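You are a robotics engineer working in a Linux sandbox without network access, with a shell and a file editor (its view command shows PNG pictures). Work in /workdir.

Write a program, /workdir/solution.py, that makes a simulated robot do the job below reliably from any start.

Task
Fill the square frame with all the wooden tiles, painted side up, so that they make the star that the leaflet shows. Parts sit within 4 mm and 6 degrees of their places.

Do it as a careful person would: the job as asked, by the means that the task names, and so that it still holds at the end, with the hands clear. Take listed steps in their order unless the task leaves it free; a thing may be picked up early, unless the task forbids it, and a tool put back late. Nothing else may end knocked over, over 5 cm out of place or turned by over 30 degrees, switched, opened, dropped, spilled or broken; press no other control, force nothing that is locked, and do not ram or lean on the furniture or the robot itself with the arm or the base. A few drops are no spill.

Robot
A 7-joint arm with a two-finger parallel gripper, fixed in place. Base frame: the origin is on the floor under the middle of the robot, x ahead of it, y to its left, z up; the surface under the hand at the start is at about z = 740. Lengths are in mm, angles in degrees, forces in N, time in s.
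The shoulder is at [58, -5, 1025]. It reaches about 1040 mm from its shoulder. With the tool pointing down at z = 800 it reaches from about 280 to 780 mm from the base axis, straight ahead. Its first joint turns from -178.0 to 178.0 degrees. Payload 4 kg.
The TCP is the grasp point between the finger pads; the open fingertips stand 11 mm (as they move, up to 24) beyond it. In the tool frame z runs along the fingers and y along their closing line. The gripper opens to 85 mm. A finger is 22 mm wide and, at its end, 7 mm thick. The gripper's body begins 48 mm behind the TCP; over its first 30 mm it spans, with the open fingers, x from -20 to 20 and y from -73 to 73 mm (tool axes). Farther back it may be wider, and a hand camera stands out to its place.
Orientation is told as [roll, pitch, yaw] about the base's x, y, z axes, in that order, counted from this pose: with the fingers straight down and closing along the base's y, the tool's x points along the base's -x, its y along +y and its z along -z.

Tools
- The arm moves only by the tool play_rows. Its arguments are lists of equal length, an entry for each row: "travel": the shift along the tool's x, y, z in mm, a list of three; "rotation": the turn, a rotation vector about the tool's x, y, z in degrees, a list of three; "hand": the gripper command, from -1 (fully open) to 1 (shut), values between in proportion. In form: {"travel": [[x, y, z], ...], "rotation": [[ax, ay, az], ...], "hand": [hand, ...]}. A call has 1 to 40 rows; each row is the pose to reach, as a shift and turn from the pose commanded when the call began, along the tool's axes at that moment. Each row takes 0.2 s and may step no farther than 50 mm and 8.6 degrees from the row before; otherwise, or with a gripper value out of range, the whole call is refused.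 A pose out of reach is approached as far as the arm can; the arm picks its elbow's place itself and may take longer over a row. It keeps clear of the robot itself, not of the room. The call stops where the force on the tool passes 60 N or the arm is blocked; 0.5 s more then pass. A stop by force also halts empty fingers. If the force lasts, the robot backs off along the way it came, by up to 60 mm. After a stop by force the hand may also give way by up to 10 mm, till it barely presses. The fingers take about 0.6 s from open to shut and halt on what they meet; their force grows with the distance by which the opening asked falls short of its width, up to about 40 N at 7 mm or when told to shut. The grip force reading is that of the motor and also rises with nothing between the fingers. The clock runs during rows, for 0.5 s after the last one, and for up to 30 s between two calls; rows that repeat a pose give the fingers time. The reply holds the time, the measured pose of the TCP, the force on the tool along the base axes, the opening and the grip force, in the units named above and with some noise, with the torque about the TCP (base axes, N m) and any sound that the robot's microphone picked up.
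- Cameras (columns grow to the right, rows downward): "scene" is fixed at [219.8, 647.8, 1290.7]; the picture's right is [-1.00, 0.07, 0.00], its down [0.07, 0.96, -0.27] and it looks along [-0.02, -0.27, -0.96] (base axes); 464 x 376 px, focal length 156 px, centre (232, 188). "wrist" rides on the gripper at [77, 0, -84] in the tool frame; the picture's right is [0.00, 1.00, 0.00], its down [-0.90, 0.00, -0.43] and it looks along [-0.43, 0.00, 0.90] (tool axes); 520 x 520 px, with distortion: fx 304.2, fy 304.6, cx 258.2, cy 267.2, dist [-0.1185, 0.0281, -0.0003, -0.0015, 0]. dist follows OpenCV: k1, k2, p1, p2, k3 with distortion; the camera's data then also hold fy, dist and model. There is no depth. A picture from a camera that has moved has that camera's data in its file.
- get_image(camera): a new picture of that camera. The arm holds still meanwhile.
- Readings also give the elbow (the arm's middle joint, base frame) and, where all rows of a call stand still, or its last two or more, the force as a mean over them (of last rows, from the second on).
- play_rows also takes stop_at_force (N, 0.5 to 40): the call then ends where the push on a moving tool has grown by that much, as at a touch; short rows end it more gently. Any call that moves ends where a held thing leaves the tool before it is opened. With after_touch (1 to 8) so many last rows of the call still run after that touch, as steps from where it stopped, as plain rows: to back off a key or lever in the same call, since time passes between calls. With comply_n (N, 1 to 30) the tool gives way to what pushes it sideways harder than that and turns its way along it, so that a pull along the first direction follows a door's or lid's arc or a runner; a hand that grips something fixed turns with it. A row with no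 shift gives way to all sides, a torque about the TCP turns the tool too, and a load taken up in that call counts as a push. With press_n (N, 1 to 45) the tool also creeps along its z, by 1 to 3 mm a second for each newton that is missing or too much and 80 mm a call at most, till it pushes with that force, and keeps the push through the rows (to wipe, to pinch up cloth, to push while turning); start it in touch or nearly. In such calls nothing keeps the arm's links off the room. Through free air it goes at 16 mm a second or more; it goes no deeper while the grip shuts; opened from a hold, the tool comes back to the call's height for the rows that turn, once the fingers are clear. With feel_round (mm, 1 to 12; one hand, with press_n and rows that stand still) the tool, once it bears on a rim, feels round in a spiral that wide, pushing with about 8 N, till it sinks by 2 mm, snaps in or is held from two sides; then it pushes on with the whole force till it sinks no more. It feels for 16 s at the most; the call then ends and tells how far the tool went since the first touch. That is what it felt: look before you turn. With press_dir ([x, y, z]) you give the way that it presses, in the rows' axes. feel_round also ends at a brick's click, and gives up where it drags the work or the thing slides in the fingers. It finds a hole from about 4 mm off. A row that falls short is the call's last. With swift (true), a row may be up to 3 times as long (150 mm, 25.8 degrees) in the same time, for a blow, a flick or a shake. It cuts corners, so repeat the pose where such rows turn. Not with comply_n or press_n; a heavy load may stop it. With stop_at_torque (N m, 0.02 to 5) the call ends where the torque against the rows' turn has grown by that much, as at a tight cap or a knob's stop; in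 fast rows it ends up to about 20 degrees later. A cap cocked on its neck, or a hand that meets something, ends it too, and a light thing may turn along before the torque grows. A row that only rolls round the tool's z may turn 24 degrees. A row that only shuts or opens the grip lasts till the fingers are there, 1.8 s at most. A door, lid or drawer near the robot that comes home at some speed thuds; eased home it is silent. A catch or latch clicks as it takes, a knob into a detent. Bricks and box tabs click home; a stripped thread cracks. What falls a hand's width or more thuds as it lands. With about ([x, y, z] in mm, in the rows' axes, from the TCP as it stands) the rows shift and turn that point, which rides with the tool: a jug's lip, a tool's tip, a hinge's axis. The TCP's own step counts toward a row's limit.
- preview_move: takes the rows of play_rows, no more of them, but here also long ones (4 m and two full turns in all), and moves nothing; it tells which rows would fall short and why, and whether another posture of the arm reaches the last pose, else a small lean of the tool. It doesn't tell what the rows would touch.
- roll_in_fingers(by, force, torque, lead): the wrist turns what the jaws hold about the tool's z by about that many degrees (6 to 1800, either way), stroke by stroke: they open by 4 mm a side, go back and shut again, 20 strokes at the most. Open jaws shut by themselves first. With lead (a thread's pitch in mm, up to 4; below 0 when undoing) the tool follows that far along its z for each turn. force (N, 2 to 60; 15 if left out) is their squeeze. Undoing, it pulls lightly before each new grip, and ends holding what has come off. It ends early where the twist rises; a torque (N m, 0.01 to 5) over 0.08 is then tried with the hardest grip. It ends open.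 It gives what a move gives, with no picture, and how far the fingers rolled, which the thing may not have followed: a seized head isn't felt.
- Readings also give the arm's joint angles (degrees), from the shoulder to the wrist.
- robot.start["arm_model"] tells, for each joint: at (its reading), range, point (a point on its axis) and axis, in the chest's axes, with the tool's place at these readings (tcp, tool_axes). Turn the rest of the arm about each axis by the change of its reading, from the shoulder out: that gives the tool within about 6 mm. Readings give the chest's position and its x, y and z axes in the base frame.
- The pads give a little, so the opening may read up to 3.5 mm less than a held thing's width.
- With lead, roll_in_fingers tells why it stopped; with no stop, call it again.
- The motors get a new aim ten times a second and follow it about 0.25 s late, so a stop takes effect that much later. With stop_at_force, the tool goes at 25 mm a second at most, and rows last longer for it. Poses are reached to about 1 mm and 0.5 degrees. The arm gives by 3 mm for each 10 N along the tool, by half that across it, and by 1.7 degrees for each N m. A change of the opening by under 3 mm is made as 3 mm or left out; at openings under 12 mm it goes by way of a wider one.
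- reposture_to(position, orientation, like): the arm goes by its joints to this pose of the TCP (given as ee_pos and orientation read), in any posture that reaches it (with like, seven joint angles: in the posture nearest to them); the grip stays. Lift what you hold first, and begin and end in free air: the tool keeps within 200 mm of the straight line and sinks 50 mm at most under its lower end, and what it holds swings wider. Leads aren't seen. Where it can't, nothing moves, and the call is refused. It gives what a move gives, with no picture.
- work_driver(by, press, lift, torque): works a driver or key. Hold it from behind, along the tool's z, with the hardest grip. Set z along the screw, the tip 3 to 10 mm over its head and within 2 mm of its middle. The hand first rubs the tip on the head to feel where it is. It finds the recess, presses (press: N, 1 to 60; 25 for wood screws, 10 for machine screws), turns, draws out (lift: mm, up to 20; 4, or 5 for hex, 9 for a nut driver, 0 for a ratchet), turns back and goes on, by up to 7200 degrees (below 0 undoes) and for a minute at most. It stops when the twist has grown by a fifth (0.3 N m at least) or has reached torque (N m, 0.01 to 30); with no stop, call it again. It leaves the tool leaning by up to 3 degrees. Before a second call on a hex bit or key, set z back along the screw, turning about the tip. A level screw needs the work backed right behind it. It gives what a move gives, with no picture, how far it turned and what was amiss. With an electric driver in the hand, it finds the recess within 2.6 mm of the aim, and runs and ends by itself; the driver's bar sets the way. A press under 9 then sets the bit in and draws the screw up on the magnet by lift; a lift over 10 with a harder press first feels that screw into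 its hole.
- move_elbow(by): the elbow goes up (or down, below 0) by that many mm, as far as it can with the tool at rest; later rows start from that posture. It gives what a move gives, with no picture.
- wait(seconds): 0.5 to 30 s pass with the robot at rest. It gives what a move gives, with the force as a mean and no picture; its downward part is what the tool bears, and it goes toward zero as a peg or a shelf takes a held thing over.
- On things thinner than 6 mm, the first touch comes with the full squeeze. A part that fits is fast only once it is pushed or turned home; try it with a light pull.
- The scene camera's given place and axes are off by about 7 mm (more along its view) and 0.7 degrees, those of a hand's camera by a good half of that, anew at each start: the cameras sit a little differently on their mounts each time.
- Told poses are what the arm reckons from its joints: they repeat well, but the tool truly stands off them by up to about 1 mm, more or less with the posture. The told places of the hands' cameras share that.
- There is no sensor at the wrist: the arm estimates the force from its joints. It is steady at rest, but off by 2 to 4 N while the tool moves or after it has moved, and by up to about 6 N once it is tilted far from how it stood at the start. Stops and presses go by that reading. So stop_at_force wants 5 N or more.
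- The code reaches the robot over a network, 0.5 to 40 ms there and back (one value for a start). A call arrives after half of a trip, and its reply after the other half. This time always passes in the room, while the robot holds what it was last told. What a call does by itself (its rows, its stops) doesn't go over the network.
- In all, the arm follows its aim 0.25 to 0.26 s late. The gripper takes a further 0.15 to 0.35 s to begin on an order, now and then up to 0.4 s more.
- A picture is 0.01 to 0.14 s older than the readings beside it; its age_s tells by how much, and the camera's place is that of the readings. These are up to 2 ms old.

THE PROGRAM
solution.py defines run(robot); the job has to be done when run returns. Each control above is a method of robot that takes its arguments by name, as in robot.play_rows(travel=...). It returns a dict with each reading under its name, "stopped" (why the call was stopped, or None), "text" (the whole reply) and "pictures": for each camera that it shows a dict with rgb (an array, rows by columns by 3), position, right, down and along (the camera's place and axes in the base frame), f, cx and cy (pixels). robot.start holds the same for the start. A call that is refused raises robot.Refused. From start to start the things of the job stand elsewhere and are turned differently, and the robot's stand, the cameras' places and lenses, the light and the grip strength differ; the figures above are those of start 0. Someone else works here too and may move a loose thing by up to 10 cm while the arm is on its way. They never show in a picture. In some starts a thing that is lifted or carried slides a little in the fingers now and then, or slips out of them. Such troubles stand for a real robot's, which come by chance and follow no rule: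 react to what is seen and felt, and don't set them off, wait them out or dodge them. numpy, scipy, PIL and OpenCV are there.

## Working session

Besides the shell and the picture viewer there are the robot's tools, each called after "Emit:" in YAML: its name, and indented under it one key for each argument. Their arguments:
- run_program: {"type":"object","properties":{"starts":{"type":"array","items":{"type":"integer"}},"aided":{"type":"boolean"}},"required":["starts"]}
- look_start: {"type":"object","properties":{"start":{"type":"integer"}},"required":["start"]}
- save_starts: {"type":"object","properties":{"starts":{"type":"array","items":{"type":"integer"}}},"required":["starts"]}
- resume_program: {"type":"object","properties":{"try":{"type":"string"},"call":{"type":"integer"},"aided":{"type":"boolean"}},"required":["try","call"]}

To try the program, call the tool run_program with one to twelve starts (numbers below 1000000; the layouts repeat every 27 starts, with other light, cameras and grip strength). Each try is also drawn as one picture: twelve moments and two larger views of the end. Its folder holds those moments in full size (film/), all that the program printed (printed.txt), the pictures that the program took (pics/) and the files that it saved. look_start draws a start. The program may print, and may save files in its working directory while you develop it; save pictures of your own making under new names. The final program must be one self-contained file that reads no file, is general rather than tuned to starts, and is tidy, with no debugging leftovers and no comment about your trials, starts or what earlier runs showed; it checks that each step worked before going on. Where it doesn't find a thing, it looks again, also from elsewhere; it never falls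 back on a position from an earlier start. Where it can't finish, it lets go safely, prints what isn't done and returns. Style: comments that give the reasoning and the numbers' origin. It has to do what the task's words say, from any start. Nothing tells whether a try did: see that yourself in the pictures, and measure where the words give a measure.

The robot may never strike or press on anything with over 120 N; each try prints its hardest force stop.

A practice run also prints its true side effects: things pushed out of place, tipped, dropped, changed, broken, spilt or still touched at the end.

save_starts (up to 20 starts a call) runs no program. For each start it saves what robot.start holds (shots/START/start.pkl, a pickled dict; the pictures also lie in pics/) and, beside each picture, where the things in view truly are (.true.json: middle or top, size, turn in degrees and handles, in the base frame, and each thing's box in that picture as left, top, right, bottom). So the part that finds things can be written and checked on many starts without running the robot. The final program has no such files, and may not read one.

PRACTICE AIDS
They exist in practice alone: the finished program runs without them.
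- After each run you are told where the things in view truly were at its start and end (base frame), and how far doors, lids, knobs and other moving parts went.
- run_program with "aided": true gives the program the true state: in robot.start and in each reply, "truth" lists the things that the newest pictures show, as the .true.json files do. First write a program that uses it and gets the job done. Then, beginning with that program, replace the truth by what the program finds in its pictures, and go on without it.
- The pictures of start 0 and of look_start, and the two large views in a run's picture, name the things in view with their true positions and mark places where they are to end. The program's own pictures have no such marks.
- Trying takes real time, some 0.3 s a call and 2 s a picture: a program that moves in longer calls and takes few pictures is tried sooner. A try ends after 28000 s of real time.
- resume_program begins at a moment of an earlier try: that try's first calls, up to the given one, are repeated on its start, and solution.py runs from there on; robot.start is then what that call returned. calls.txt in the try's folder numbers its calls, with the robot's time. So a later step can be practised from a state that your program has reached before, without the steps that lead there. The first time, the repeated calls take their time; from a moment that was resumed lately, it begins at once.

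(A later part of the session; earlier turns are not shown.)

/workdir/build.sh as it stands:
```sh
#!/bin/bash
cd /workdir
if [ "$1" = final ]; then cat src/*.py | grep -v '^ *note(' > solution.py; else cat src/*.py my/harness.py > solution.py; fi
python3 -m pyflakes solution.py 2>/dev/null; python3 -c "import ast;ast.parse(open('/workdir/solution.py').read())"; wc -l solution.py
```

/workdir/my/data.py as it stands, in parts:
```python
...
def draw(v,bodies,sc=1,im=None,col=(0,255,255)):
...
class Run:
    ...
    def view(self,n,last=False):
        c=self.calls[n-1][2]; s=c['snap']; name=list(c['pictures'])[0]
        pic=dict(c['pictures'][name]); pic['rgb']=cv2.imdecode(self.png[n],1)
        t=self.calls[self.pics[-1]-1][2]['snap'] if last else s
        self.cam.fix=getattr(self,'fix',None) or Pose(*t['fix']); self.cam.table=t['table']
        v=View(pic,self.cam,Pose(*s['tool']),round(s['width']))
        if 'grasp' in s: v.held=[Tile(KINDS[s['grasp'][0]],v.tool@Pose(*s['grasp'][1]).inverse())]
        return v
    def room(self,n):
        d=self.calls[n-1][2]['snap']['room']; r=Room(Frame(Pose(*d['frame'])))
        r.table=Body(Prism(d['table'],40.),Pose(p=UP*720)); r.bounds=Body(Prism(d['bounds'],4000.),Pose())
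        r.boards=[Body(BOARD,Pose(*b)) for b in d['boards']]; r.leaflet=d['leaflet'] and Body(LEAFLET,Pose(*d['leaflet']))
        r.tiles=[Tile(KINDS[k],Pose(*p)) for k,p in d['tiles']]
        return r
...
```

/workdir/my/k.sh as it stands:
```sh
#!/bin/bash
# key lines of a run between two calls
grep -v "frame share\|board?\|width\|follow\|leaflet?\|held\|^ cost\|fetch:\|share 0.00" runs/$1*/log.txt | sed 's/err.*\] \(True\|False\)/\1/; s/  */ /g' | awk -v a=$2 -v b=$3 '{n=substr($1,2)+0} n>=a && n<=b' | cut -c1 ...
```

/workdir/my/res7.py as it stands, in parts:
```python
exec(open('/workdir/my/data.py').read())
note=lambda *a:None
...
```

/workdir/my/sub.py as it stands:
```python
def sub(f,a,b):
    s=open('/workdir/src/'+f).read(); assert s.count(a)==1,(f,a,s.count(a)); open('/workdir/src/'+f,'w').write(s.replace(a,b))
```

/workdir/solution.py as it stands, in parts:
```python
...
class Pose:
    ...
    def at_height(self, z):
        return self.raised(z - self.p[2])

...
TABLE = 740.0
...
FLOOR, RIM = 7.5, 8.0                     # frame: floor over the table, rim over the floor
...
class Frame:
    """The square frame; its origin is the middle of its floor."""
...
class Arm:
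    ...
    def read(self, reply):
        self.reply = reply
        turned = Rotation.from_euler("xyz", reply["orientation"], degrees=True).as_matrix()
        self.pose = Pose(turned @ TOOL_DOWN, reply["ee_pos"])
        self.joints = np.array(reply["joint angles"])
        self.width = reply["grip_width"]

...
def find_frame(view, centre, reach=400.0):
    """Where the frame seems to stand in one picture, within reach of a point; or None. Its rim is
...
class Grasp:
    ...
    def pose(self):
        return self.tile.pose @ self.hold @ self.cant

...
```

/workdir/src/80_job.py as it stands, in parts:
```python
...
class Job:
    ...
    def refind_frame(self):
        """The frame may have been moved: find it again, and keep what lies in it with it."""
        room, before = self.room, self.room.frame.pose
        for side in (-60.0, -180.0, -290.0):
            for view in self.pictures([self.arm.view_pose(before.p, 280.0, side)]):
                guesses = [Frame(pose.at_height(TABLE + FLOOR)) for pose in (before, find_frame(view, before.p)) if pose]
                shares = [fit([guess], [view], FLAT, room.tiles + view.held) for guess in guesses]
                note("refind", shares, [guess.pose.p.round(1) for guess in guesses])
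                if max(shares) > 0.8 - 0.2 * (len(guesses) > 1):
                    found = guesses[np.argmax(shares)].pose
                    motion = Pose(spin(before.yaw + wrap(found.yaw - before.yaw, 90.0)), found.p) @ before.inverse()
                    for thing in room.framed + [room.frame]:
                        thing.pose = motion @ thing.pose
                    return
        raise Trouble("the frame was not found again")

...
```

```bash
cd /workdir && cat > /tmp/e.py <<'EOF'
exec(open('/workdir/my/sub.py').read())
sub('80_job.py', """                guesses = [Frame(pose.at_height(TABLE + FLOOR)) for pose in (before, find_frame(view, before.p)) if pose]
""", """                seen = find_frame(view, before.p)
                guesses = [Frame(pose.at_height(TABLE + FLOOR)) for pose in (before, seen) if pose]
""")
sub('80_job.py', "if max(shares) > 0.8 - 0.2 * (len(guesses) > 1):", "if max(shares) > (0.6 if seen else 0.75):")
EOF
python3 /tmp/e.py; cat my/exp_back.py; cat src/*.py my/exp_back.py my/harness.py > solution.py; python3 -m pyflakes solution.py
```

```text
_survey = Job.survey
def _exp_survey(self, frame, views=(), wider=False):
    first = self.room is None
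    _survey(self, frame, views, wider)
    if not first: return
    room, arm = self.room, self.arm
    normal = Release.TO_GO
    for kind in (SQUARE, YELLOW, RED, TRIANGLE):
        tile = min([t for t in room.tiles if t.kind is kind], key=lambda t: abs(np.linalg.norm((t.pose.p - arm.shoulder)[:2]) - 560))
        for k in range(4):
            try:
                if tile.tilt > 150: break
                if not tile.examined and not tile.flat: self.look_closely(tile.pose.p)
                Release.TO_GO = np.array([0.0, 14.0, 7.5])
                g = plan_fetching(tile, room, arm)
                if not g: break
                self.take(g); self.set_down()
            except Trouble as t:
                note("TROUBLE", t); Release.TO_GO = normal; self.recover()
            tile = min([t for t in room.tiles if t.kind is kind], key=lambda t: np.linalg.norm(t.pose.p - self.focus))
        Release.TO_GO = normal
        room.tiles.remove(tile); n = len(_CALLS)
        self.take_stock(tile.pose.p + [40.0, -30.0, 0.0])
        new = min(room.tiles, key=lambda t: np.linalg.norm(t.pose.p - tile.pose.p))
        note("EXP", kind.name, tile.pose.p.round(), "tilt %.0f" % tile.tilt, "->", new.kind.name, new.pose.p.round(), "tilt %.0f" % new.tilt, [room.missing(k) for k in KINDS], "calls", len(_CALLS) - n)
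Job.survey = _exp_survey
python3.13: No module named pyflakes
```

Emit:
run_program:
  starts: [520,524,527,528,529,530]

```text
start 520: the program ran to its end; ended at 1133 s after 533 calls; force stops 0; side effects: none; picture: runs/035_start520/film.png
truly, at the start (base frame, mm): square tile frame middle [456.0, 434.0, 748.0], turned -51.0 degrees; square tile middle [111.0, 616.0, 764.0], turned -45.0 degrees; square tile middle [380.0, 593.0, 764.0], turned -167.0 degrees; square tile middle [638.0, 81.0, 764.0], turned -52.0 degrees; square tile middle [669.0, 302.0, 764.0], turned -29.0 degrees; triangle tile middle [240.0, 475.0, 764.0], turned 64.0 degrees; triangle tile middle [307.0, 686.0, 764.0], turned -68.0 degrees; triangle tile middle [630.0, 195.0, 764.0], turned 39.0 degrees; triangle tile middle [801.0, 171.0, 764.0], turned -68.0 degrees; diamond tile middle [179.0, 554.0, 766.0], turned -48.0 degrees; diamond tile middle [235.0, 768.0, 762.0], turned -17.0 degrees; diamond tile middle [479.0, 201.0, 765.0], turned 6.0 degrees; diamond tile middle [718.0, 100.0, 766.0], turned 120.0 degrees; diamond tile middle [161.0, 670.0, 769.0], turned -47.0 degrees; diamond tile middle [296.0, 545.0, 769.0], turned -47.0 degrees; diamond tile middle [578.0, 151.0, 769.0], turned -45.0 degrees
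truly, at the end (base frame, mm): square tile frame middle [456.0, 434.0, 748.0], turned -51.0 degrees; square tile middle [377.0, 441.0, 755.0], turned -51.0 degrees; square tile middle [463.0, 514.0, 755.0], turned -140.0 degrees; square tile middle [536.0, 426.0, 755.0], turned 39.0 degrees; square tile middle [448.0, 353.0, 755.0], turned -51.0 degrees; triangle tile middle [505.0, 474.0, 755.0], turned 39.0 degrees; triangle tile middle [497.0, 384.0, 755.0], turned -51.0 degrees; triangle tile middle [415.0, 484.0, 755.0], turned 129.0 degrees; triangle tile middle [406.0, 393.0, 755.0], turned -141.0 degrees; diamond tile middle [498.0, 446.0, 758.0], turned -6.0 degrees; diamond tile middle [444.0, 475.0, 758.0], turned -96.0 degrees; diamond tile middle [469.0, 391.0, 758.0], turned 84.0 degrees; diamond tile middle [415.0, 420.0, 758.0], turned 174.0 degrees; diamond tile middle [436.0, 395.0, 761.0], turned 39.0 degrees; diamond tile middle [418.0, 455.0, 761.0], turned -51.0 degrees; diamond tile middle [476.0, 472.0, 761.0], turned 39.0 degrees
The star is complete.
t 1132.6 cpu 120 troubles 4 [44 114] TROUBLE the tile has slipped out|[61 158] TROUBLE no free spot for the green square|[214 500] the tile has slipped out|[320 702] the tile has slipped out

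start 524: the program ran to its end; ended at 1493 s after 728 calls; force stops 0; side effects: none; picture: runs/035_start524/film.png
truly, at the start (base frame, mm): square tile frame middle [423.0, 536.0, 748.0], turned -45.0 degrees; square tile middle [32.0, 712.0, 764.0], turned 149.0 degrees; square tile middle [301.0, 707.0, 764.0], turned 142.0 degrees; square tile middle [617.0, 140.0, 764.0], turned 2.0 degrees; square tile middle [598.0, 443.0, 764.0], turned -152.0 degrees; triangle tile middle [242.0, 551.0, 761.0], turned -119.0 degrees; triangle tile middle [166.0, 695.0, 764.0], turned 51.0 degrees; triangle tile middle [589.0, 306.0, 764.0], turned 44.0 degrees; triangle tile middle [733.0, 279.0, 764.0], turned -75.0 degrees; diamond tile middle [125.0, 642.0, 766.0], turned -43.0 degrees; diamond tile middle [148.0, 822.0, 766.0], turned 129.0 degrees; diamond tile middle [397.0, 326.0, 750.0], turned -56.0 degrees; diamond tile middle [658.0, 245.0, 766.0], turned -48.0 degrees; diamond tile middle [96.0, 756.0, 769.0], turned -42.0 degrees; diamond tile middle [289.0, 597.0, 756.0], turned -126.0 degrees; diamond tile middle [541.0, 258.0, 769.0], turned -41.0 degrees
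truly, at the end (base frame, mm): square tile frame middle [423.0, 536.0, 748.0], turned -45.0 degrees; square tile middle [503.0, 536.0, 755.0], turned 135.0 degrees; square tile middle [422.0, 616.0, 755.0], turned 135.0 degrees; square tile middle [342.0, 536.0, 755.0], turned 45.0 degrees; square tile middle [422.0, 456.0, 755.0], turned -135.0 degrees; triangle tile middle [378.0, 581.0, 755.0], turned 135.0 degrees; triangle tile middle [468.0, 490.0, 755.0], turned -45.0 degrees; triangle tile middle [468.0, 580.0, 755.0], turned 45.0 degrees; triangle tile middle [378.0, 491.0, 755.0], turned -135.0 degrees; diamond tile middle [382.0, 519.0, 758.0], turned 1.0 degrees; diamond tile middle [463.0, 552.0, 758.0], turned 0.0 degrees; diamond tile middle [440.0, 495.0, 758.0], turned -90.0 degrees; diamond tile middle [406.0, 577.0, 758.0], turned -89.0 degrees; diamond tile middle [406.0, 496.0, 761.0], turned 45.0 degrees; diamond tile middle [440.0, 576.0, 761.0], turned -135.0 degrees; diamond tile middle [463.0, 519.0, 761.0], turned -45.0 degrees
The star is complete.
t 1492.9 cpu 145 troubles 9 [39 94] TROUBLE no free spot for the green square|[92 219] TROUBLE the yellow diamond is not where it was|[144 347] TROUBLE the arm did not get there: out of reach|[170 399] TROUBLE the fingers did not close on the white triangle as they should|[218 495] the tile has slipped out|[300 645] the tile has slipped out|[362 758] no free spot for the white triangle|[389 806] no free spot for the white tr

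start 527: the program ran to its end; ended at 1574 s after 782 calls; force stops 0; side effects: none; picture: runs/035_start527/film.png
truly, at the start (base frame, mm): square tile frame middle [352.0, 395.0, 748.0], turned -45.0 degrees; square tile middle [10.0, 592.0, 764.0], turned -55.0 degrees; square tile middle [229.0, 569.0, 764.0], turned 73.0 degrees; square tile middle [544.0, -7.0, 762.0], turned -13.0 degrees; square tile middle [492.0, 317.0, 764.0], turned -86.0 degrees; triangle tile middle [142.0, 363.0, 756.0], turned -82.0 degrees; triangle tile middle [155.0, 597.0, 764.0], turned 117.0 degrees; triangle tile middle [516.0, 163.0, 764.0], turned 48.0 degrees; triangle tile middle [633.0, 158.0, 764.0], turned 47.0 degrees; diamond tile middle [29.0, 482.0, 762.0], turned 166.0 degrees; diamond tile middle [137.0, 694.0, 766.0], turned -93.0 degrees; diamond tile middle [349.0, 179.0, 766.0], turned -37.0 degrees; diamond tile middle [589.0, 107.0, 766.0], turned -44.0 degrees; diamond tile middle [68.0, 636.0, 769.0], turned -57.0 degrees; diamond tile middle [199.0, 456.0, 769.0], turned 94.0 degrees; diamond tile middle [463.0, 73.0, 769.0], turned -120.0 degrees
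truly, at the end (base frame, mm): square tile frame middle [352.0, 395.0, 748.0], turned -45.0 degrees; square tile middle [433.0, 395.0, 755.0], turned -45.0 degrees; square tile middle [353.0, 314.0, 755.0], turned 45.0 degrees; square tile middle [352.0, 475.0, 755.0], turned -45.0 degrees; square tile middle [272.0, 394.0, 755.0], turned 45.0 degrees; triangle tile middle [397.0, 349.0, 755.0], turned -45.0 degrees; triangle tile middle [307.0, 439.0, 755.0], turned 135.0 degrees; triangle tile middle [397.0, 439.0, 755.0], turned 45.0 degrees; triangle tile middle [308.0, 349.0, 755.0], turned -135.0 degrees; diamond tile middle [369.0, 354.0, 758.0], turned 90.0 degrees; diamond tile middle [335.0, 435.0, 758.0], turned -89.0 degrees; diamond tile middle [312.0, 377.0, 758.0], turned 0.0 degrees; diamond tile middle [393.0, 411.0, 758.0], turned 0.0 degrees; diamond tile middle [312.0, 410.0, 761.0], turned -45.0 degrees; diamond tile middle [393.0, 378.0, 761.0], turned 135.0 degrees; diamond tile middle [369.0, 435.0, 761.0], turned -135.0 degrees
The star is complete.
t 1574.4 cpu 153 troubles 7 [94 210] TROUBLE the tile has slipped out|[172 381] TROUBLE the fingers did not close on the white triangle as they should|[266 575] the tile has slipped out|[325 689] no free spot for the green square|[346 726] the green square is not where it was|[555 1125] the tile has slipped out|[679 1368] the tile has slipped out

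start 528: the program ran to its end; ended at 1417 s after 678 calls; force stops 0; side effects: none; picture: runs/035_start528/film.png
truly, at the start (base frame, mm): square tile frame middle [352.0, 465.0, 748.0], turned -45.0 degrees; square tile middle [-12.0, 627.0, 764.0], turned -98.0 degrees; square tile middle [235.0, 653.0, 764.0], turned -102.0 degrees; square tile middle [535.0, 122.0, 764.0], turned -48.0 degrees; square tile middle [523.0, 365.0, 764.0], turned 150.0 degrees; triangle tile middle [139.0, 430.0, 756.0], turned -103.0 degrees; triangle tile middle [502.0, 268.0, 764.0], turned 95.0 degrees; triangle tile middle [635.0, 222.0, 764.0], turned 43.0 degrees; diamond tile middle [74.0, 583.0, 766.0], turned -51.0 degrees; diamond tile middle [405.0, 252.0, 766.0], turned -49.0 degrees; diamond tile middle [587.0, 174.0, 766.0], turned -48.0 degrees; diamond tile middle [61.0, 700.0, 769.0], turned -49.0 degrees; diamond tile middle [191.0, 570.0, 769.0], turned -49.0 degrees; diamond tile middle [411.0, 135.0, 756.0], turned -57.0 degrees; diamond tile middle [417.0, 340.0, 769.0], turned 99.0 degrees; mosaic board middle [522.0, 239.0, 748.0], turned -45.0 degrees
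truly, at the end (base frame, mm): square tile frame middle [352.0, 465.0, 748.0], turned -45.0 degrees; square tile middle [433.0, 465.0, 755.0], turned -135.0 degrees; square tile middle [352.0, 546.0, 755.0], turned -135.0 degrees; square tile middle [272.0, 465.0, 755.0], turned -45.0 degrees; square tile middle [352.0, 384.0, 755.0], turned 135.0 degrees; triangle tile middle [397.0, 419.0, 755.0], turned -45.0 degrees; triangle tile middle [398.0, 510.0, 755.0], turned 45.0 degrees; triangle tile middle [307.0, 420.0, 755.0], turned -135.0 degrees; triangle tile middle [307.0, 510.0, 755.0], turned 135.0 degrees; diamond tile middle [335.0, 506.0, 758.0], turned -90.0 degrees; diamond tile middle [312.0, 448.0, 758.0], turned 0.0 degrees; diamond tile middle [369.0, 424.0, 758.0], turned -90.0 degrees; diamond tile middle [393.0, 482.0, 758.0], turned 180.0 degrees; diamond tile middle [392.0, 448.0, 761.0], turned -46.0 degrees; diamond tile middle [335.0, 425.0, 761.0], turned -135.0 degrees; diamond tile middle [368.0, 506.0, 761.0], turned -134.0 degrees
The star is complete.
t 1417.0 cpu 149 troubles 3 [156 358] TROUBLE the tile has slipped out|[171 392] TROUBLE the fingers did not close on the white triangle as they should|[474 973] the yellow diamond is not where it was

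start 529: the program ran to its end; ended at 1364 s after 656 calls; force stops 0; side effects: none; picture: runs/035_start529/film.png
truly, at the start (base frame, mm): square tile frame middle [387.0, 430.0, 748.0], turned -45.0 degrees; square tile middle [21.0, 646.0, 764.0], turned 128.0 degrees; square tile middle [305.0, 576.0, 764.0], turned 154.0 degrees; square tile middle [608.0, 32.0, 756.0], turned -43.0 degrees; square tile middle [509.0, 338.0, 764.0], turned -14.0 degrees; triangle tile middle [216.0, 396.0, 748.0], turned -89.0 degrees; triangle tile middle [215.0, 699.0, 764.0], turned -137.0 degrees; triangle tile middle [539.0, 189.0, 764.0], turned 43.0 degrees; triangle tile middle [692.0, 208.0, 761.0], turned -13.0 degrees; diamond tile middle [125.0, 504.0, 766.0], turned 159.0 degrees; diamond tile middle [134.0, 764.0, 766.0], turned 170.0 degrees; diamond tile middle [427.0, 208.0, 766.0], turned -50.0 degrees; diamond tile middle [607.0, 127.0, 766.0], turned -49.0 degrees; diamond tile middle [96.0, 665.0, 769.0], turned -49.0 degrees; diamond tile middle [226.0, 535.0, 769.0], turned -49.0 degrees; diamond tile middle [491.0, 142.0, 769.0], turned -42.0 degrees
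truly, at the end (base frame, mm): square tile frame middle [387.0, 430.0, 748.0], turned -45.0 degrees; square tile middle [387.0, 510.0, 755.0], turned 135.0 degrees; square tile middle [307.0, 429.0, 755.0], turned 135.0 degrees; square tile middle [468.0, 430.0, 755.0], turned -45.0 degrees; square tile middle [388.0, 349.0, 755.0], turned 135.0 degrees; triangle tile middle [432.0, 475.0, 755.0], turned 45.0 degrees; triangle tile middle [343.0, 384.0, 755.0], turned -135.0 degrees; triangle tile middle [433.0, 384.0, 755.0], turned -45.0 degrees; triangle tile middle [342.0, 475.0, 755.0], turned 135.0 degrees; diamond tile middle [347.0, 413.0, 758.0], turned 180.0 degrees; diamond tile middle [428.0, 447.0, 758.0], turned -180.0 degrees; diamond tile middle [370.0, 470.0, 758.0], turned -90.0 degrees; diamond tile middle [404.0, 389.0, 758.0], turned -90.0 degrees; diamond tile middle [371.0, 389.0, 761.0], turned -135.0 degrees; diamond tile middle [404.0, 470.0, 761.0], turned 45.0 degrees; diamond tile middle [427.0, 413.0, 761.0], turned -45.0 degrees
The star is complete.
t 1364.4 cpu 131 troubles 1 [342 711] the tile has slipped out

start 530: the program ran to its end; ended at 2493 s after 1234 calls; force stops 0; side effects: none; picture: runs/035_start530/film.png
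truly, at the start (base frame, mm): square tile frame middle [352.0, 465.0, 748.0], turned -45.0 degrees; square tile middle [4.0, 673.0, 764.0], turned -49.0 degrees; square tile middle [274.0, 592.0, 758.0], turned -136.0 degrees; square tile middle [535.0, 122.0, 764.0], turned -48.0 degrees; square tile middle [537.0, 317.0, 764.0], turned -151.0 degrees; triangle tile middle [121.0, 502.0, 764.0], turned -93.0 degrees; triangle tile middle [208.0, 715.0, 764.0], turned 94.0 degrees; triangle tile middle [518.0, 235.0, 764.0], turned 44.0 degrees; triangle tile middle [665.0, 249.0, 764.0], turned -48.0 degrees; diamond tile middle [67.0, 606.0, 766.0], turned -52.0 degrees; diamond tile middle [110.0, 773.0, 766.0], turned -47.0 degrees; diamond tile middle [319.0, 246.0, 756.0], turned -73.0 degrees; diamond tile middle [587.0, 174.0, 766.0], turned -48.0 degrees; diamond tile middle [57.0, 723.0, 769.0], turned -51.0 degrees; diamond tile middle [183.0, 589.0, 769.0], turned -51.0 degrees; diamond tile middle [470.0, 187.0, 769.0], turned -41.0 degrees
truly, at the end (base frame, mm): square tile frame middle [293.0, 523.0, 748.0], turned -32.0 degrees; square tile middle [371.0, 541.0, 755.0], turned -32.0 degrees; square tile middle [274.0, 600.0, 755.0], turned -122.0 degrees; square tile middle [214.0, 504.0, 755.0], turned -32.0 degrees; square tile middle [312.0, 445.0, 755.0], turned -31.0 degrees; triangle tile middle [258.0, 469.0, 755.0], turned -122.0 degrees; triangle tile middle [238.0, 556.0, 755.0], turned 148.0 degrees; triangle tile middle [347.0, 489.0, 755.0], turned -32.0 degrees; triangle tile middle [327.0, 577.0, 755.0], turned 58.0 degrees; diamond tile middle [267.0, 558.0, 758.0], turned -76.0 degrees; diamond tile middle [318.0, 488.0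, 758.0], turned -76.0 degrees; diamond tile middle [328.0, 548.0, 758.0], turned -166.0 degrees; diamond tile middle [257.0, 497.0, 758.0], turned 14.0 degrees; diamond tile middle [336.0, 516.0, 761.0], turned -31.0 degrees; diamond tile middle [286.0, 479.0, 761.0], turned 59.0 degrees; diamond tile middle [300.0, 565.0, 761.0], turned -122.0 degrees
The star is complete.
t 2493.0 cpu 261 troubles 20 [212 461] no free spot for the green square|[239 507] no free spot for the green square|[266 553] no free spot for the green square|[293 600] no free spot for the green square|[320 646] no free spot for the green square|[347 693] no free spot for the green square|[457 912] the fingers did not close on the white triangle as they should|[472 944] the fingers did not close on the white triangle as th
```

```bash
cd /workdir && ./build.sh dev; bash my/k.sh 035_start530 190 620 | cut -c1-175 | grep -v 'tile?' | head -90; grep -n refind runs/035_start5*/log.txt | cut -c1-220
```

```text
2185 solution.py
[193 426] lay green square least 1.6 lift 0.4 True high 0.3 [-2.5, -0.8, 0.0]
[203 443] take green square [585.9 268.4 764. ] tilt 180 cost 1.8 [ 0.37 -0.64 -0.67] 63.0
[212 461] TROUBLE: no free spot for the green square
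[214 462] trouble: Could not set the tile aside: no free spot for the green square
[231 493] take green square [585.7 268.1 764. ] tilt 180 cost 2.8 [ 0.37 -0.65 -0.67] 63.0
[239 507] TROUBLE: no free spot for the green square
[241 509] trouble: Could not set the tile aside: no free spot for the green square
[258 539] take green square [585.6 268.4 764. ] tilt 180 cost 2.9 [ 0.37 -0.65 -0.67] 63.0
[266 553] TROUBLE: no free spot for the green square
[268 555] trouble: Could not set the tile aside: no free spot for the green square
[285 586] take green square [585.7 267.9 764. ] tilt 180 cost 3.0 [ 0.37 -0.65 -0.67] 63.0
[293 600] TROUBLE: no free spot for the green square
[295 601] trouble: Could not set the tile aside: no free spot for the green square
[312 632] take green square [585.4 267.1 764. ] tilt 180 cost 2.3 [ 0.37 -0.64 -0.67] 63.0
[320 646] TROUBLE: no free spot for the green square
[322 647] trouble: Could not set the tile aside: no free spot for the green square
[339 678] take green square [585.9 266.9 764. ] tilt 180 cost 1.7 [ 0.33 -0.58 -0.74] 63.0
[347 693] TROUBLE: no free spot for the green square
[349 694] set down [581. 155. 783.] fall 67 cost 6.2 [-0.94 0. 0.33]
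[355 707] unwind [-33.7 65.4 -17.4 116.1 85.1 -54.8 2.1]
[370 745] take green square [584.1 161.2 764. ] tilt 0 cost 0.3 [ 0. -0. -1.] 63.0
[381 765] lay green square least 1.6 lift 0.4 True high 0.1 [0.3, -0.6, 1.1]
[385 770] take white triangle [121.8 495.7 764. ] tilt 0 cost 0.0 [-0. -0. -1.] 49.526911934581186
[397 794] lay white triangle least 1.6 lift 0.4 True high 1.0 [2.7, -0.8, 3.8]
[401 799] take white triangle [668.9 244. 764. ] tilt 0 cost 0.0 [ 0. -0. -1.] 49.526911934581186
[412 822] lay white triangle least 1.5 lift 0.4 True high 0.2 [0.0, 0.1, -0.2]
[416 828] take white triangle [208.9 719. 764. ] tilt 0 cost -0.0 [ 0.21 0.01 -0.98] 49.526911934581186
[424 844] set down [572. 268. 785.] fall 0 cost 0.0 [-0.21 0. 0.98]
[436 868] take white triangle [577.6 272.4 764. ] tilt 0 cost 0.0 [-0. -0. -1.] 49.526911934581186
[447 892] lay white triangle least 1.7 lift 0.4 True high 1.2 [0.5, -0.8, -0.7]
[451 897] take white triangle [477.1 346.1 766.2] tilt 175 cost 1.0 [-0.67 0.34 -0.66] 49.526911934581186
[457 912] TROUBLE: the fingers did not close on the white triangle as they should
[465 927] take white triangle [450.7 364.9 764. ] tilt 180 cost 0.4 [-0.58 0.09 -0.81] 49.526911934581186
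[472 944] TROUBLE: the fingers did not close on the white triangle as they should
[482 962] frame? 1.0 0.71 [349. 468. 748.]
[482 962] refind [np.float64(0.8527397260273972), np.float64(0.8561643835616438)] [array([348.7, 467.7, 747.5]), array([348.7
[482 962] take red diamond [395.5 328.8 769.5] tilt 0 cost -0.2 [ 0. -0. -1.] 49.526911934581186
[490 985] set down [461. 291. 797.] fall 0 cost 0.0 [ 0. -0. 1.]
[508 1016] take white triangle [420.2 366.7 755. ] tilt 159 cost 4.9 [ 0.02 0.61 -0.79] 82.05382386916237
[515 1034] TROUBLE: the fingers did not close on the white triangle as they should
[523 1049] take white triangle [423.3 371.1 755. ] tilt 159 cost 4.7 [-0.02 0.67 -0.74] 82.05382386916237
[530 1067] TROUBLE: the fingers did not close on the white triangle as they should
[538 1082] take white triangle [437.6 384.5 748. ] tilt 180 cost 7.6 [-0.25 0.62 -0.74] 63.0
[544 1096] TROUBLE: the fingers did not close on the white triangle as they should
[555 1120] frame? 0.98 0.73 [337. 479. 748.]
[555 1120] refind [np.float64(0.6342412451361867), np.float64(0.8631578947368421)] [array([352.3, 464. , 747.5]), array([337.
[555 1120] take white triangle [442.1 414.5 748. ] tilt 180 cost 3.7 [-0.41 0.42 -0.81] 63.0
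[558 1134] TROUBLE: the white triangle is not where it was
[565 1148] take white triangle [441.9 414.2 748. ] tilt 180 cost 4.1 [-0.52 0.53 -0.67] 63.0
[571 1160] TROUBLE: the fingers did not close on the white triangle as they should
[582 1184] frame? 0.93 0.76 [319. 495. 748.]
[582 1184] refind [np.float64(0.5571428571428572), np.float64(0.8673835125448028)] [array([335.1, 481.8, 747.5]), array([318.
[582 1184] take white triangle [433.8 452.4 750.3] tilt 176 cost 4.1 [-0.6 0.51 -0.62] 63.0
[588 1202] TROUBLE: the fingers did not close on the white triangle as they should
[599 1226] frame? 0.95 0.81 [313. 501. 748.]
[599 1226] refind [np.float64(0.917910447761194), np.float64(0.917910447761194)] [array([312.7, 500.5, 747.5]), array([312.7,
[599 1226] take white triangle [437.6 466. 748. ] tilt 180 cost 6.0 [-0.58 0.33 -0.74] 63.0
[605 1245] TROUBLE: the fingers did not close on the white triangle as they should
[616 1269] frame? 0.97 0.83 [297. 520. 748.]
[616 1269] refind [np.float64(0.5338078291814946), np.float64(0.8218181818181818)] [array([314.5, 508.5, 747.5]), array([296.
runs/035_start520/log.txt:203:[409 886] refind [np.float64(0.9052132701421801), np.float64(0.9052132701421801)] [array([454.7, 433.8, 747.5]), array([454.7, 433.8, 747.5])]
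runs/035_start530/log.txt:204:[482 962] refind [np.float64(0.8527397260273972), np.float64(0.8561643835616438)] [array([348.7, 467.7, 747.5]), array([348.7, 467.7, 747.5])]
runs/035_start530/log.txt:236:[555 1120] refind [np.float64(0.6342412451361867), np.float64(0.8631578947368421)] [array([352.3, 464. , 747.5]), array([337.5, 478.8, 747.5])]
runs/035_start530/log.txt:250:[582 1184] refind [np.float64(0.5571428571428572), np.float64(0.8673835125448028)] [array([335.1, 481.8, 747.5]), array([318.6, 494.6, 747.5])]
runs/035_start530/log.txt:259:[599 1226] refind [np.float64(0.917910447761194), np.float64(0.917910447761194)] [array([312.7, 500.5, 747.5]), array([312.7, 500.5, 747.5])]
runs/035_start530/log.txt:268:[616 1269] refind [np.float64(0.5338078291814946), np.float64(0.8218181818181818)] [array([314.5, 508.5, 747.5]), array([296.6, 519.6, 747.5])]
```

```bash
cd /workdir && for r in runs/035_start5* runs/034_start5* runs/033_start5* runs/030* runs/024* runs/023*; do grep -B4 'did not close' $r/log.txt | grep -E 'take|width' | tail -40 | awk -v r=$r '/take/{t=$0} /width/{print substr(r,6), t, "||", $4,$5,$6}' | cut -c1-190; done 2>/dev/null | head -50; echo; echo "all triangle takes:"; cat runs/03[0-5]_start*/log.txt runs/02[34]*/log.txt | awk '/ take /{t=$0} / width /{ if (t ~ /triangle/) { d=$4-$5; ok=(d>-4 && d<3)?"ok":"BAD"; match(t,/tilt [0-9]+/); tl=substr(t,RSTART+5,RLENGTH-5); c=(tl<5)?"flat":(tl>175)?"back":"tilted"; n[int($5)" "c" "ok]++ } } END{for(k in n) print k,n[k]}' | sort
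```

```text
035_start524 [164 384] take white triangle [232.4 632.5 764. ] tilt 0 cost 1.1 [-0.71  0.22 -0.67] 49.526911934581186 || 14.4 32.526911934581186 25.9
035_start527 [165 360] take white triangle [636.8 161.2 764. ] tilt 0 cost 1.2 [ 0.54 -0.51 -0.67] 49.526911934581186 || 0.0 32.526911934581186 17.0
035_start528 [164 372] take white triangle [510.1 391.2 764. ] tilt 0 cost 0.7 [ 0.72 -0.17 -0.67] 49.526911934581186 || 0.0 32.526911934581186 29.5
035_start530 [451 897] take white triangle [477.1 346.1 766.2] tilt 175 cost 1.0 [-0.67  0.34 -0.66] 49.526911934581186 || 0.0 32.526911934581186 16.1
035_start530 [465 927] take white triangle [450.7 364.9 764. ] tilt 180 cost 0.4 [-0.58  0.09 -0.81] 49.526911934581186 || 0.0 32.526911934581186 16.4
035_start530 [508 1016] take white triangle [420.2 366.7 755. ] tilt 159 cost 4.9 [ 0.02  0.61 -0.79] 82.05382386916237 || 0.0 65.05382386916237 16.0
035_start530 [523 1049] take white triangle [423.3 371.1 755. ] tilt 159 cost 4.7 [-0.02  0.67 -0.74] 82.05382386916237 || 0.0 65.05382386916237 16.3
035_start530 [538 1082] take white triangle [437.6 384.5 748. ] tilt 180 cost 7.6 [-0.25  0.62 -0.74] 63.0 || 0.0 46.0 16.4
035_start530 [565 1148] take white triangle [441.9 414.2 748. ] tilt 180 cost 4.1 [-0.52  0.53 -0.67] 63.0 || 24.8 46.0 26.2
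035_start530 [582 1184] take white triangle [433.8 452.4 750.3] tilt 176 cost 4.1 [-0.6   0.51 -0.62] 63.0 || 29.2 46.0 25.4
035_start530 [599 1226] take white triangle [437.6 466.  748. ] tilt 180 cost 6.0 [-0.58  0.33 -0.74] 63.0 || 7.5 46.0 25.9
035_start530 [644 1323] take white triangle [426.6 489.5 748. ] tilt 180 cost 1.8 [-0.33  0.58 -0.74] 49.526911934581186 || 9.2 32.526911934581186 25.6
035_start530 [759 1542] take white triangle [423.6 501.2 750.6] tilt 177 cost 3.3 [-0.31  0.18 -0.93] 63.0 || 0.0 46.0 16.1
035_start530 [773 1569] take white triangle [434.4 523.5 750.4] tilt 177 cost 3.8 [-0.1   0.21 -0.97] 49.526911934581186 || 0.0 32.526911934581186 19.1
034_start524 [104 262] take white triangle [239.9 546.8 760.8] tilt 25 cost 0.7 [ 0.54 -0.23 -0.81] 49.526911934581186 || 23.0 32.526911934581186 25.4
034_start524 [118 292] take white triangle [248.1 542.5 755.8] tilt 39 cost 7.6 [ 0.48  0.65 -0.59] 82.05382386916237 || 0.0 65.05382386916237 20.7
034_start524 [147 361] take white triangle [260.6 548.8 754. ] tilt 27 cost 4.2 [ 0.41  0.46 -0.79] 82.05382386916237 || 3.5 65.05382386916237 20.9
034_start525 [97 214] take white triangle [238.9 495.2 764. ] tilt 0 cost 1.3 [-0.53  0.52 -0.67] 49.526911934581186 || 0.0 32.526911934581186 14.1
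034_start525 [112 248] take white triangle [209.  518.9 764. ] tilt 0 cost 1.7 [-0.33  0.74 -0.59] 49.526911934581186 || 1.7 32.526911934581186 13.0
034_start525 [127 285] take white triangle [191.  549.2 764. ] tilt 0 cost 2.1 [-0.04  0.81 -0.59] 49.526911934581186 || 24.4 32.526911934581186 19.8
034_start527 [139 320] take white triangle [636.8 160.7 764. ] tilt 0 cost 1.2 [ 0.63 -0.59 -0.5 ] 49.526911934581186 || 10.8 32.526911934581186 27.3
034_start527 [154 357] take white triangle [661.9 136.8 764. ] tilt 0 cost 1.2 [ 0.82 -0.28 -0.5 ] 49.526911934581186 || 0.0 32.526911934581186 20.9
034_start527 [739 1517] take yellow diamond [311.4 377.7 758. ] tilt 0 cost 3.9 [ 0.1   0.   -0.99] 49.526911934581186 || 0.0 32.526911934581186 17.5
034_start527 [871 1757] take yellow diamond [311.7 376.8 758. ] tilt 0 cost 1.6 [ 0. -0. -1.] 49.526911934581186 || 0.0 32.526911934581186 17.3
034_start527 [1168 2324] take yellow diamond [310.5 369.7 757.9] tilt 0 cost 4.7 [ 0.07  0.07 -0.99] 49.526911934581186 || 0.0 32.526911934581186 17.7
033_start520 [132 298] take white triangle [462.2 286.5 753.8] tilt 27 cost 6.0 [ 0.55 -0.63 -0.55] 63.0 || 0.0 46.0 32.0
033_start520 [520 1098] take white triangle [481.1 254.4 748. ] tilt 180 cost 2.3 [ 0.87 -0.02 -0.5 ] 49.526911934581186 || 0.0 32.526911934581186 21.4
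033_start522 [213 450] take white triangle [ 79.5 603.5 764. ] tilt 0 cost 1.8 [-0.48  0.57 -0.67] 49.526911934581186 || 0.0 32.526911934581186 28.1
033_start523 [144 334] take green square [707.6 337.5 764. ] tilt 0 cost 0.6 [ 0.08  0.07 -0.99] 63.0 || 0.0 46.0 23.4
033_start524 [238 516] take green square [696.8  93.2 748. ] tilt 0 cost 0.0 [-0. -0. -1.] 63.0 || 0.0 46.0 21.2
030_start494 [128 257] take white triangle [200.  441.6 764. ] tilt 0 cost 0.0 [-0.  0. -1.] 49.526911934581186 || 0.0 32.526911934581186 23.5
030_start499 [217 438] take yellow diamond [555.6 203.8 766.5] tilt 0 cost 0.0 [-0. -0. -1.] 49.526911934581186 || 0.0 32.526911934581186 27.6
024_start317 [184 361] take white triangle [517.  315.6 764. ] tilt 0 cost 2.9 [ 0.01 -0.5  -0.87] 63.0 || 34.0 46.0 25.7
024_start318 [46 105] take green square [599.9 -55.  764. ] tilt 0 cost 0.0 [-0. -0. -1.] 63.0 || 0.0 46.0 17.4
023_start206 [315 591] take red diamond [470.9 187.3 769.5] tilt 0 cost 0.0 [ 0. -0. -1.] 49.526911934581186 || 0.0 32.526911934581186 22.1
023_start224 [141 281] take white triangle [607.5 149.6 764. ] tilt 0 cost 0.0 [-0.  0. -1.] 49.526911934581186 || 0.0 32.526911934581186 31.5
023_start302 [175 336] take white triangle [144.5 811.1 748. ] tilt 0 cost 7.2 [ 0.17  0.28 -0.94] 38.526911934581186 || 0.0 32.526911934581186 32.0
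023_start304 [46 105] take green square [667.6 303.3 764. ] tilt 0 cost 0.0 [-0.  0. -1.] 63.0 || 0.0 46.0 35.4

all triangle takes:
16 back ok 22
32 flat BAD 18
32 flat ok 268
46 flat BAD 7
46 flat ok 13
65 flat BAD 4
```

```bash
cd /workdir && bash my/k.sh 035_start530 616 1000 | cut -c1-175 | grep -v 'tile?' | head -50; cat > /tmp/t.py <<'EOF'
exec(open('/workdir/my/data.py').read())
r=Run('035_start530')
ims=[]
for c in (453,467,510,540,567,584):
    n=[p for p in r.pics if p>=c-1][0]; room=r.room(n); v=r.view(n)
    im=draw(v,room.tiles+room.boards); cv2.putText(im,str(n),(5,25),0,.8,(255,0,0),2); ims.append(im)
cv2.imwrite('/tmp/a.png',np.vstack([np.hstack(ims[:3]),np.hstack(ims[3:])])[...,::-1])
EOF
python3 /tmp/t.py
```

```text
[616 1269] frame? 0.97 0.83 [297. 520. 748.]
[616 1269] refind [np.float64(0.5338078291814946), np.float64(0.8218181818181818)] [array([314.5, 508.5, 747.5]), array([296.
[622 1284] take green square [369.5 539.2 755.4] tilt 0 cost 0.3 [-0. 0. -1.] 63.0
[634 1308] lay green square least 1.6 lift 0.4 True high 0.8 [-0.9, -3.0, -0.5]
[644 1323] take white triangle [426.6 489.5 748. ] tilt 180 cost 1.8 [-0.33 0.58 -0.74] 49.526911934581186
[650 1335] TROUBLE: the fingers did not close on the white triangle as they should
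[702 1440] take green square [277. 595.6 755.7] tilt 0 cost 2.5 [-0.09 0.05 -0.99] 52.0
[713 1460] lay green square least 1.6 lift 4.8 True high 5.1 [-0.8, -0.5, 0.8]
[723 1476] take green square [214.2 504.1 755.7] tilt 0 cost 0.5 [ 0. 0. -1.] 63.0
[734 1498] lay green square least 0.2 lift 0.4 True high 0.5 [0.9, -2.8, 1.7]
[744 1515] take white triangle [239.8 555.9 755.5] tilt 0 cost 0.0 [-0. -0. -1.] 49.526911934581186
[755 1537] lay white triangle least 1.7 lift 0.4 True high 0.8 [0.1, -0.8, 0.5]
[759 1542] take white triangle [423.6 501.2 750.6] tilt 177 cost 3.3 [-0.31 0.18 -0.93] 63.0
[765 1555] TROUBLE: the fingers did not close on the white triangle as they should
[773 1569] take white triangle [434.4 523.5 750.4] tilt 177 cost 3.8 [-0.1 0.21 -0.97] 49.526911934581186
[780 1587] TROUBLE: the fingers did not close on the white triangle as they should
[797 1619] slide white triangle [431.6 516.5 748. ] [ 21. -40. 0.] [ 0. 0. -1.] True
[810 1657] take white triangle [453. 477.7 748. ] tilt 180 cost 1.4 [-0.15 0.65 -0.74] 49.526911934581186
[818 1673] set down [580. 222. 791.] fall 64 cost 6.0 [-0.97 0. 0.25]
[830 1698] take white triangle [580.9 218.3 764. ] tilt 0 cost 0.0 [ 0. -0. -1.] 49.526911934581186
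[841 1719] lay white triangle least 1.3 lift 0.4 True high 0.0 [-0.8, -0.1, -0.3]
[845 1724] take yellow diamond [ 43.7 614. 766.5] tilt 0 cost 0.0 [-0. 0. -1.] 49.526911934581186
[856 1745] lay yellow diamond least 1.6 lift 2.0 True high 2.3 [-0.1, 0.3, -0.4]
[866 1762] take yellow diamond [ 71.7 784. 766.5] tilt 0 cost 0.1 [-0.31 0.27 -0.91] 49.526911934581186
[875 1780] set down [461. 453. 772.] fall 0 cost 0.0 [-0.41 0. 0.91]
[887 1804] take yellow diamond [454.1 458.2 750.5] tilt 0 cost 0.0 [ 0. 0. -1.] 49.526911934581186
[899 1831] lay yellow diamond least 0.4 lift 2.0 True high 2.3 [0.1, -1.5, 1.3]
[903 1836] take yellow diamond [320. 244.4 757.4] tilt 92 cost 1.0 [ 0.04 0.01 -1. ] 38.0
[911 1849] set down [589. 196. 790.] fall 37 cost 1.9 [0. 0.8 0.6]
[924 1879] take yellow diamond [596. 209.5 766.5] tilt 0 cost 0.0 [-0. 0. -1.] 49.526911934581186
[935 1903] lay yellow diamond least 1.0 lift 1.6 True high 1.5 [-2.2, 0.0, 0.5]
[939 1908] take yellow diamond [687.2 96.3 750.5] tilt 180 cost 1.2 [ 0.66 0.11 -0.74] 49.526911934581186
[948 1926] set down [585. 238. 796.] fall 60 cost 6.0 [-0.98 0. 0.21]
[961 1956] take yellow diamond [575.2 240.9 766.5] tilt 0 cost 0.0 [-0. 0. -1.] 49.526911934581186
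[972 1979] lay yellow diamond least 0.8 lift 2.0 True high 1.8 [-0.4, -2.8, -0.4]
[976 1984] take red diamond [458.3 289.9 769.5] tilt 0 cost 0.0 [-0. -0. -1.] 49.526911934581186
[987 2008] lay red diamond least 0.5 lift 0.8 True high 1.0 [-0.1, -1.2, -0.1]
[991 2013] take red diamond [ 23.4 729.4 769.5] tilt 0 cost 0.6 [-0.07 0.07 -0.99] 49.526911934581186
```

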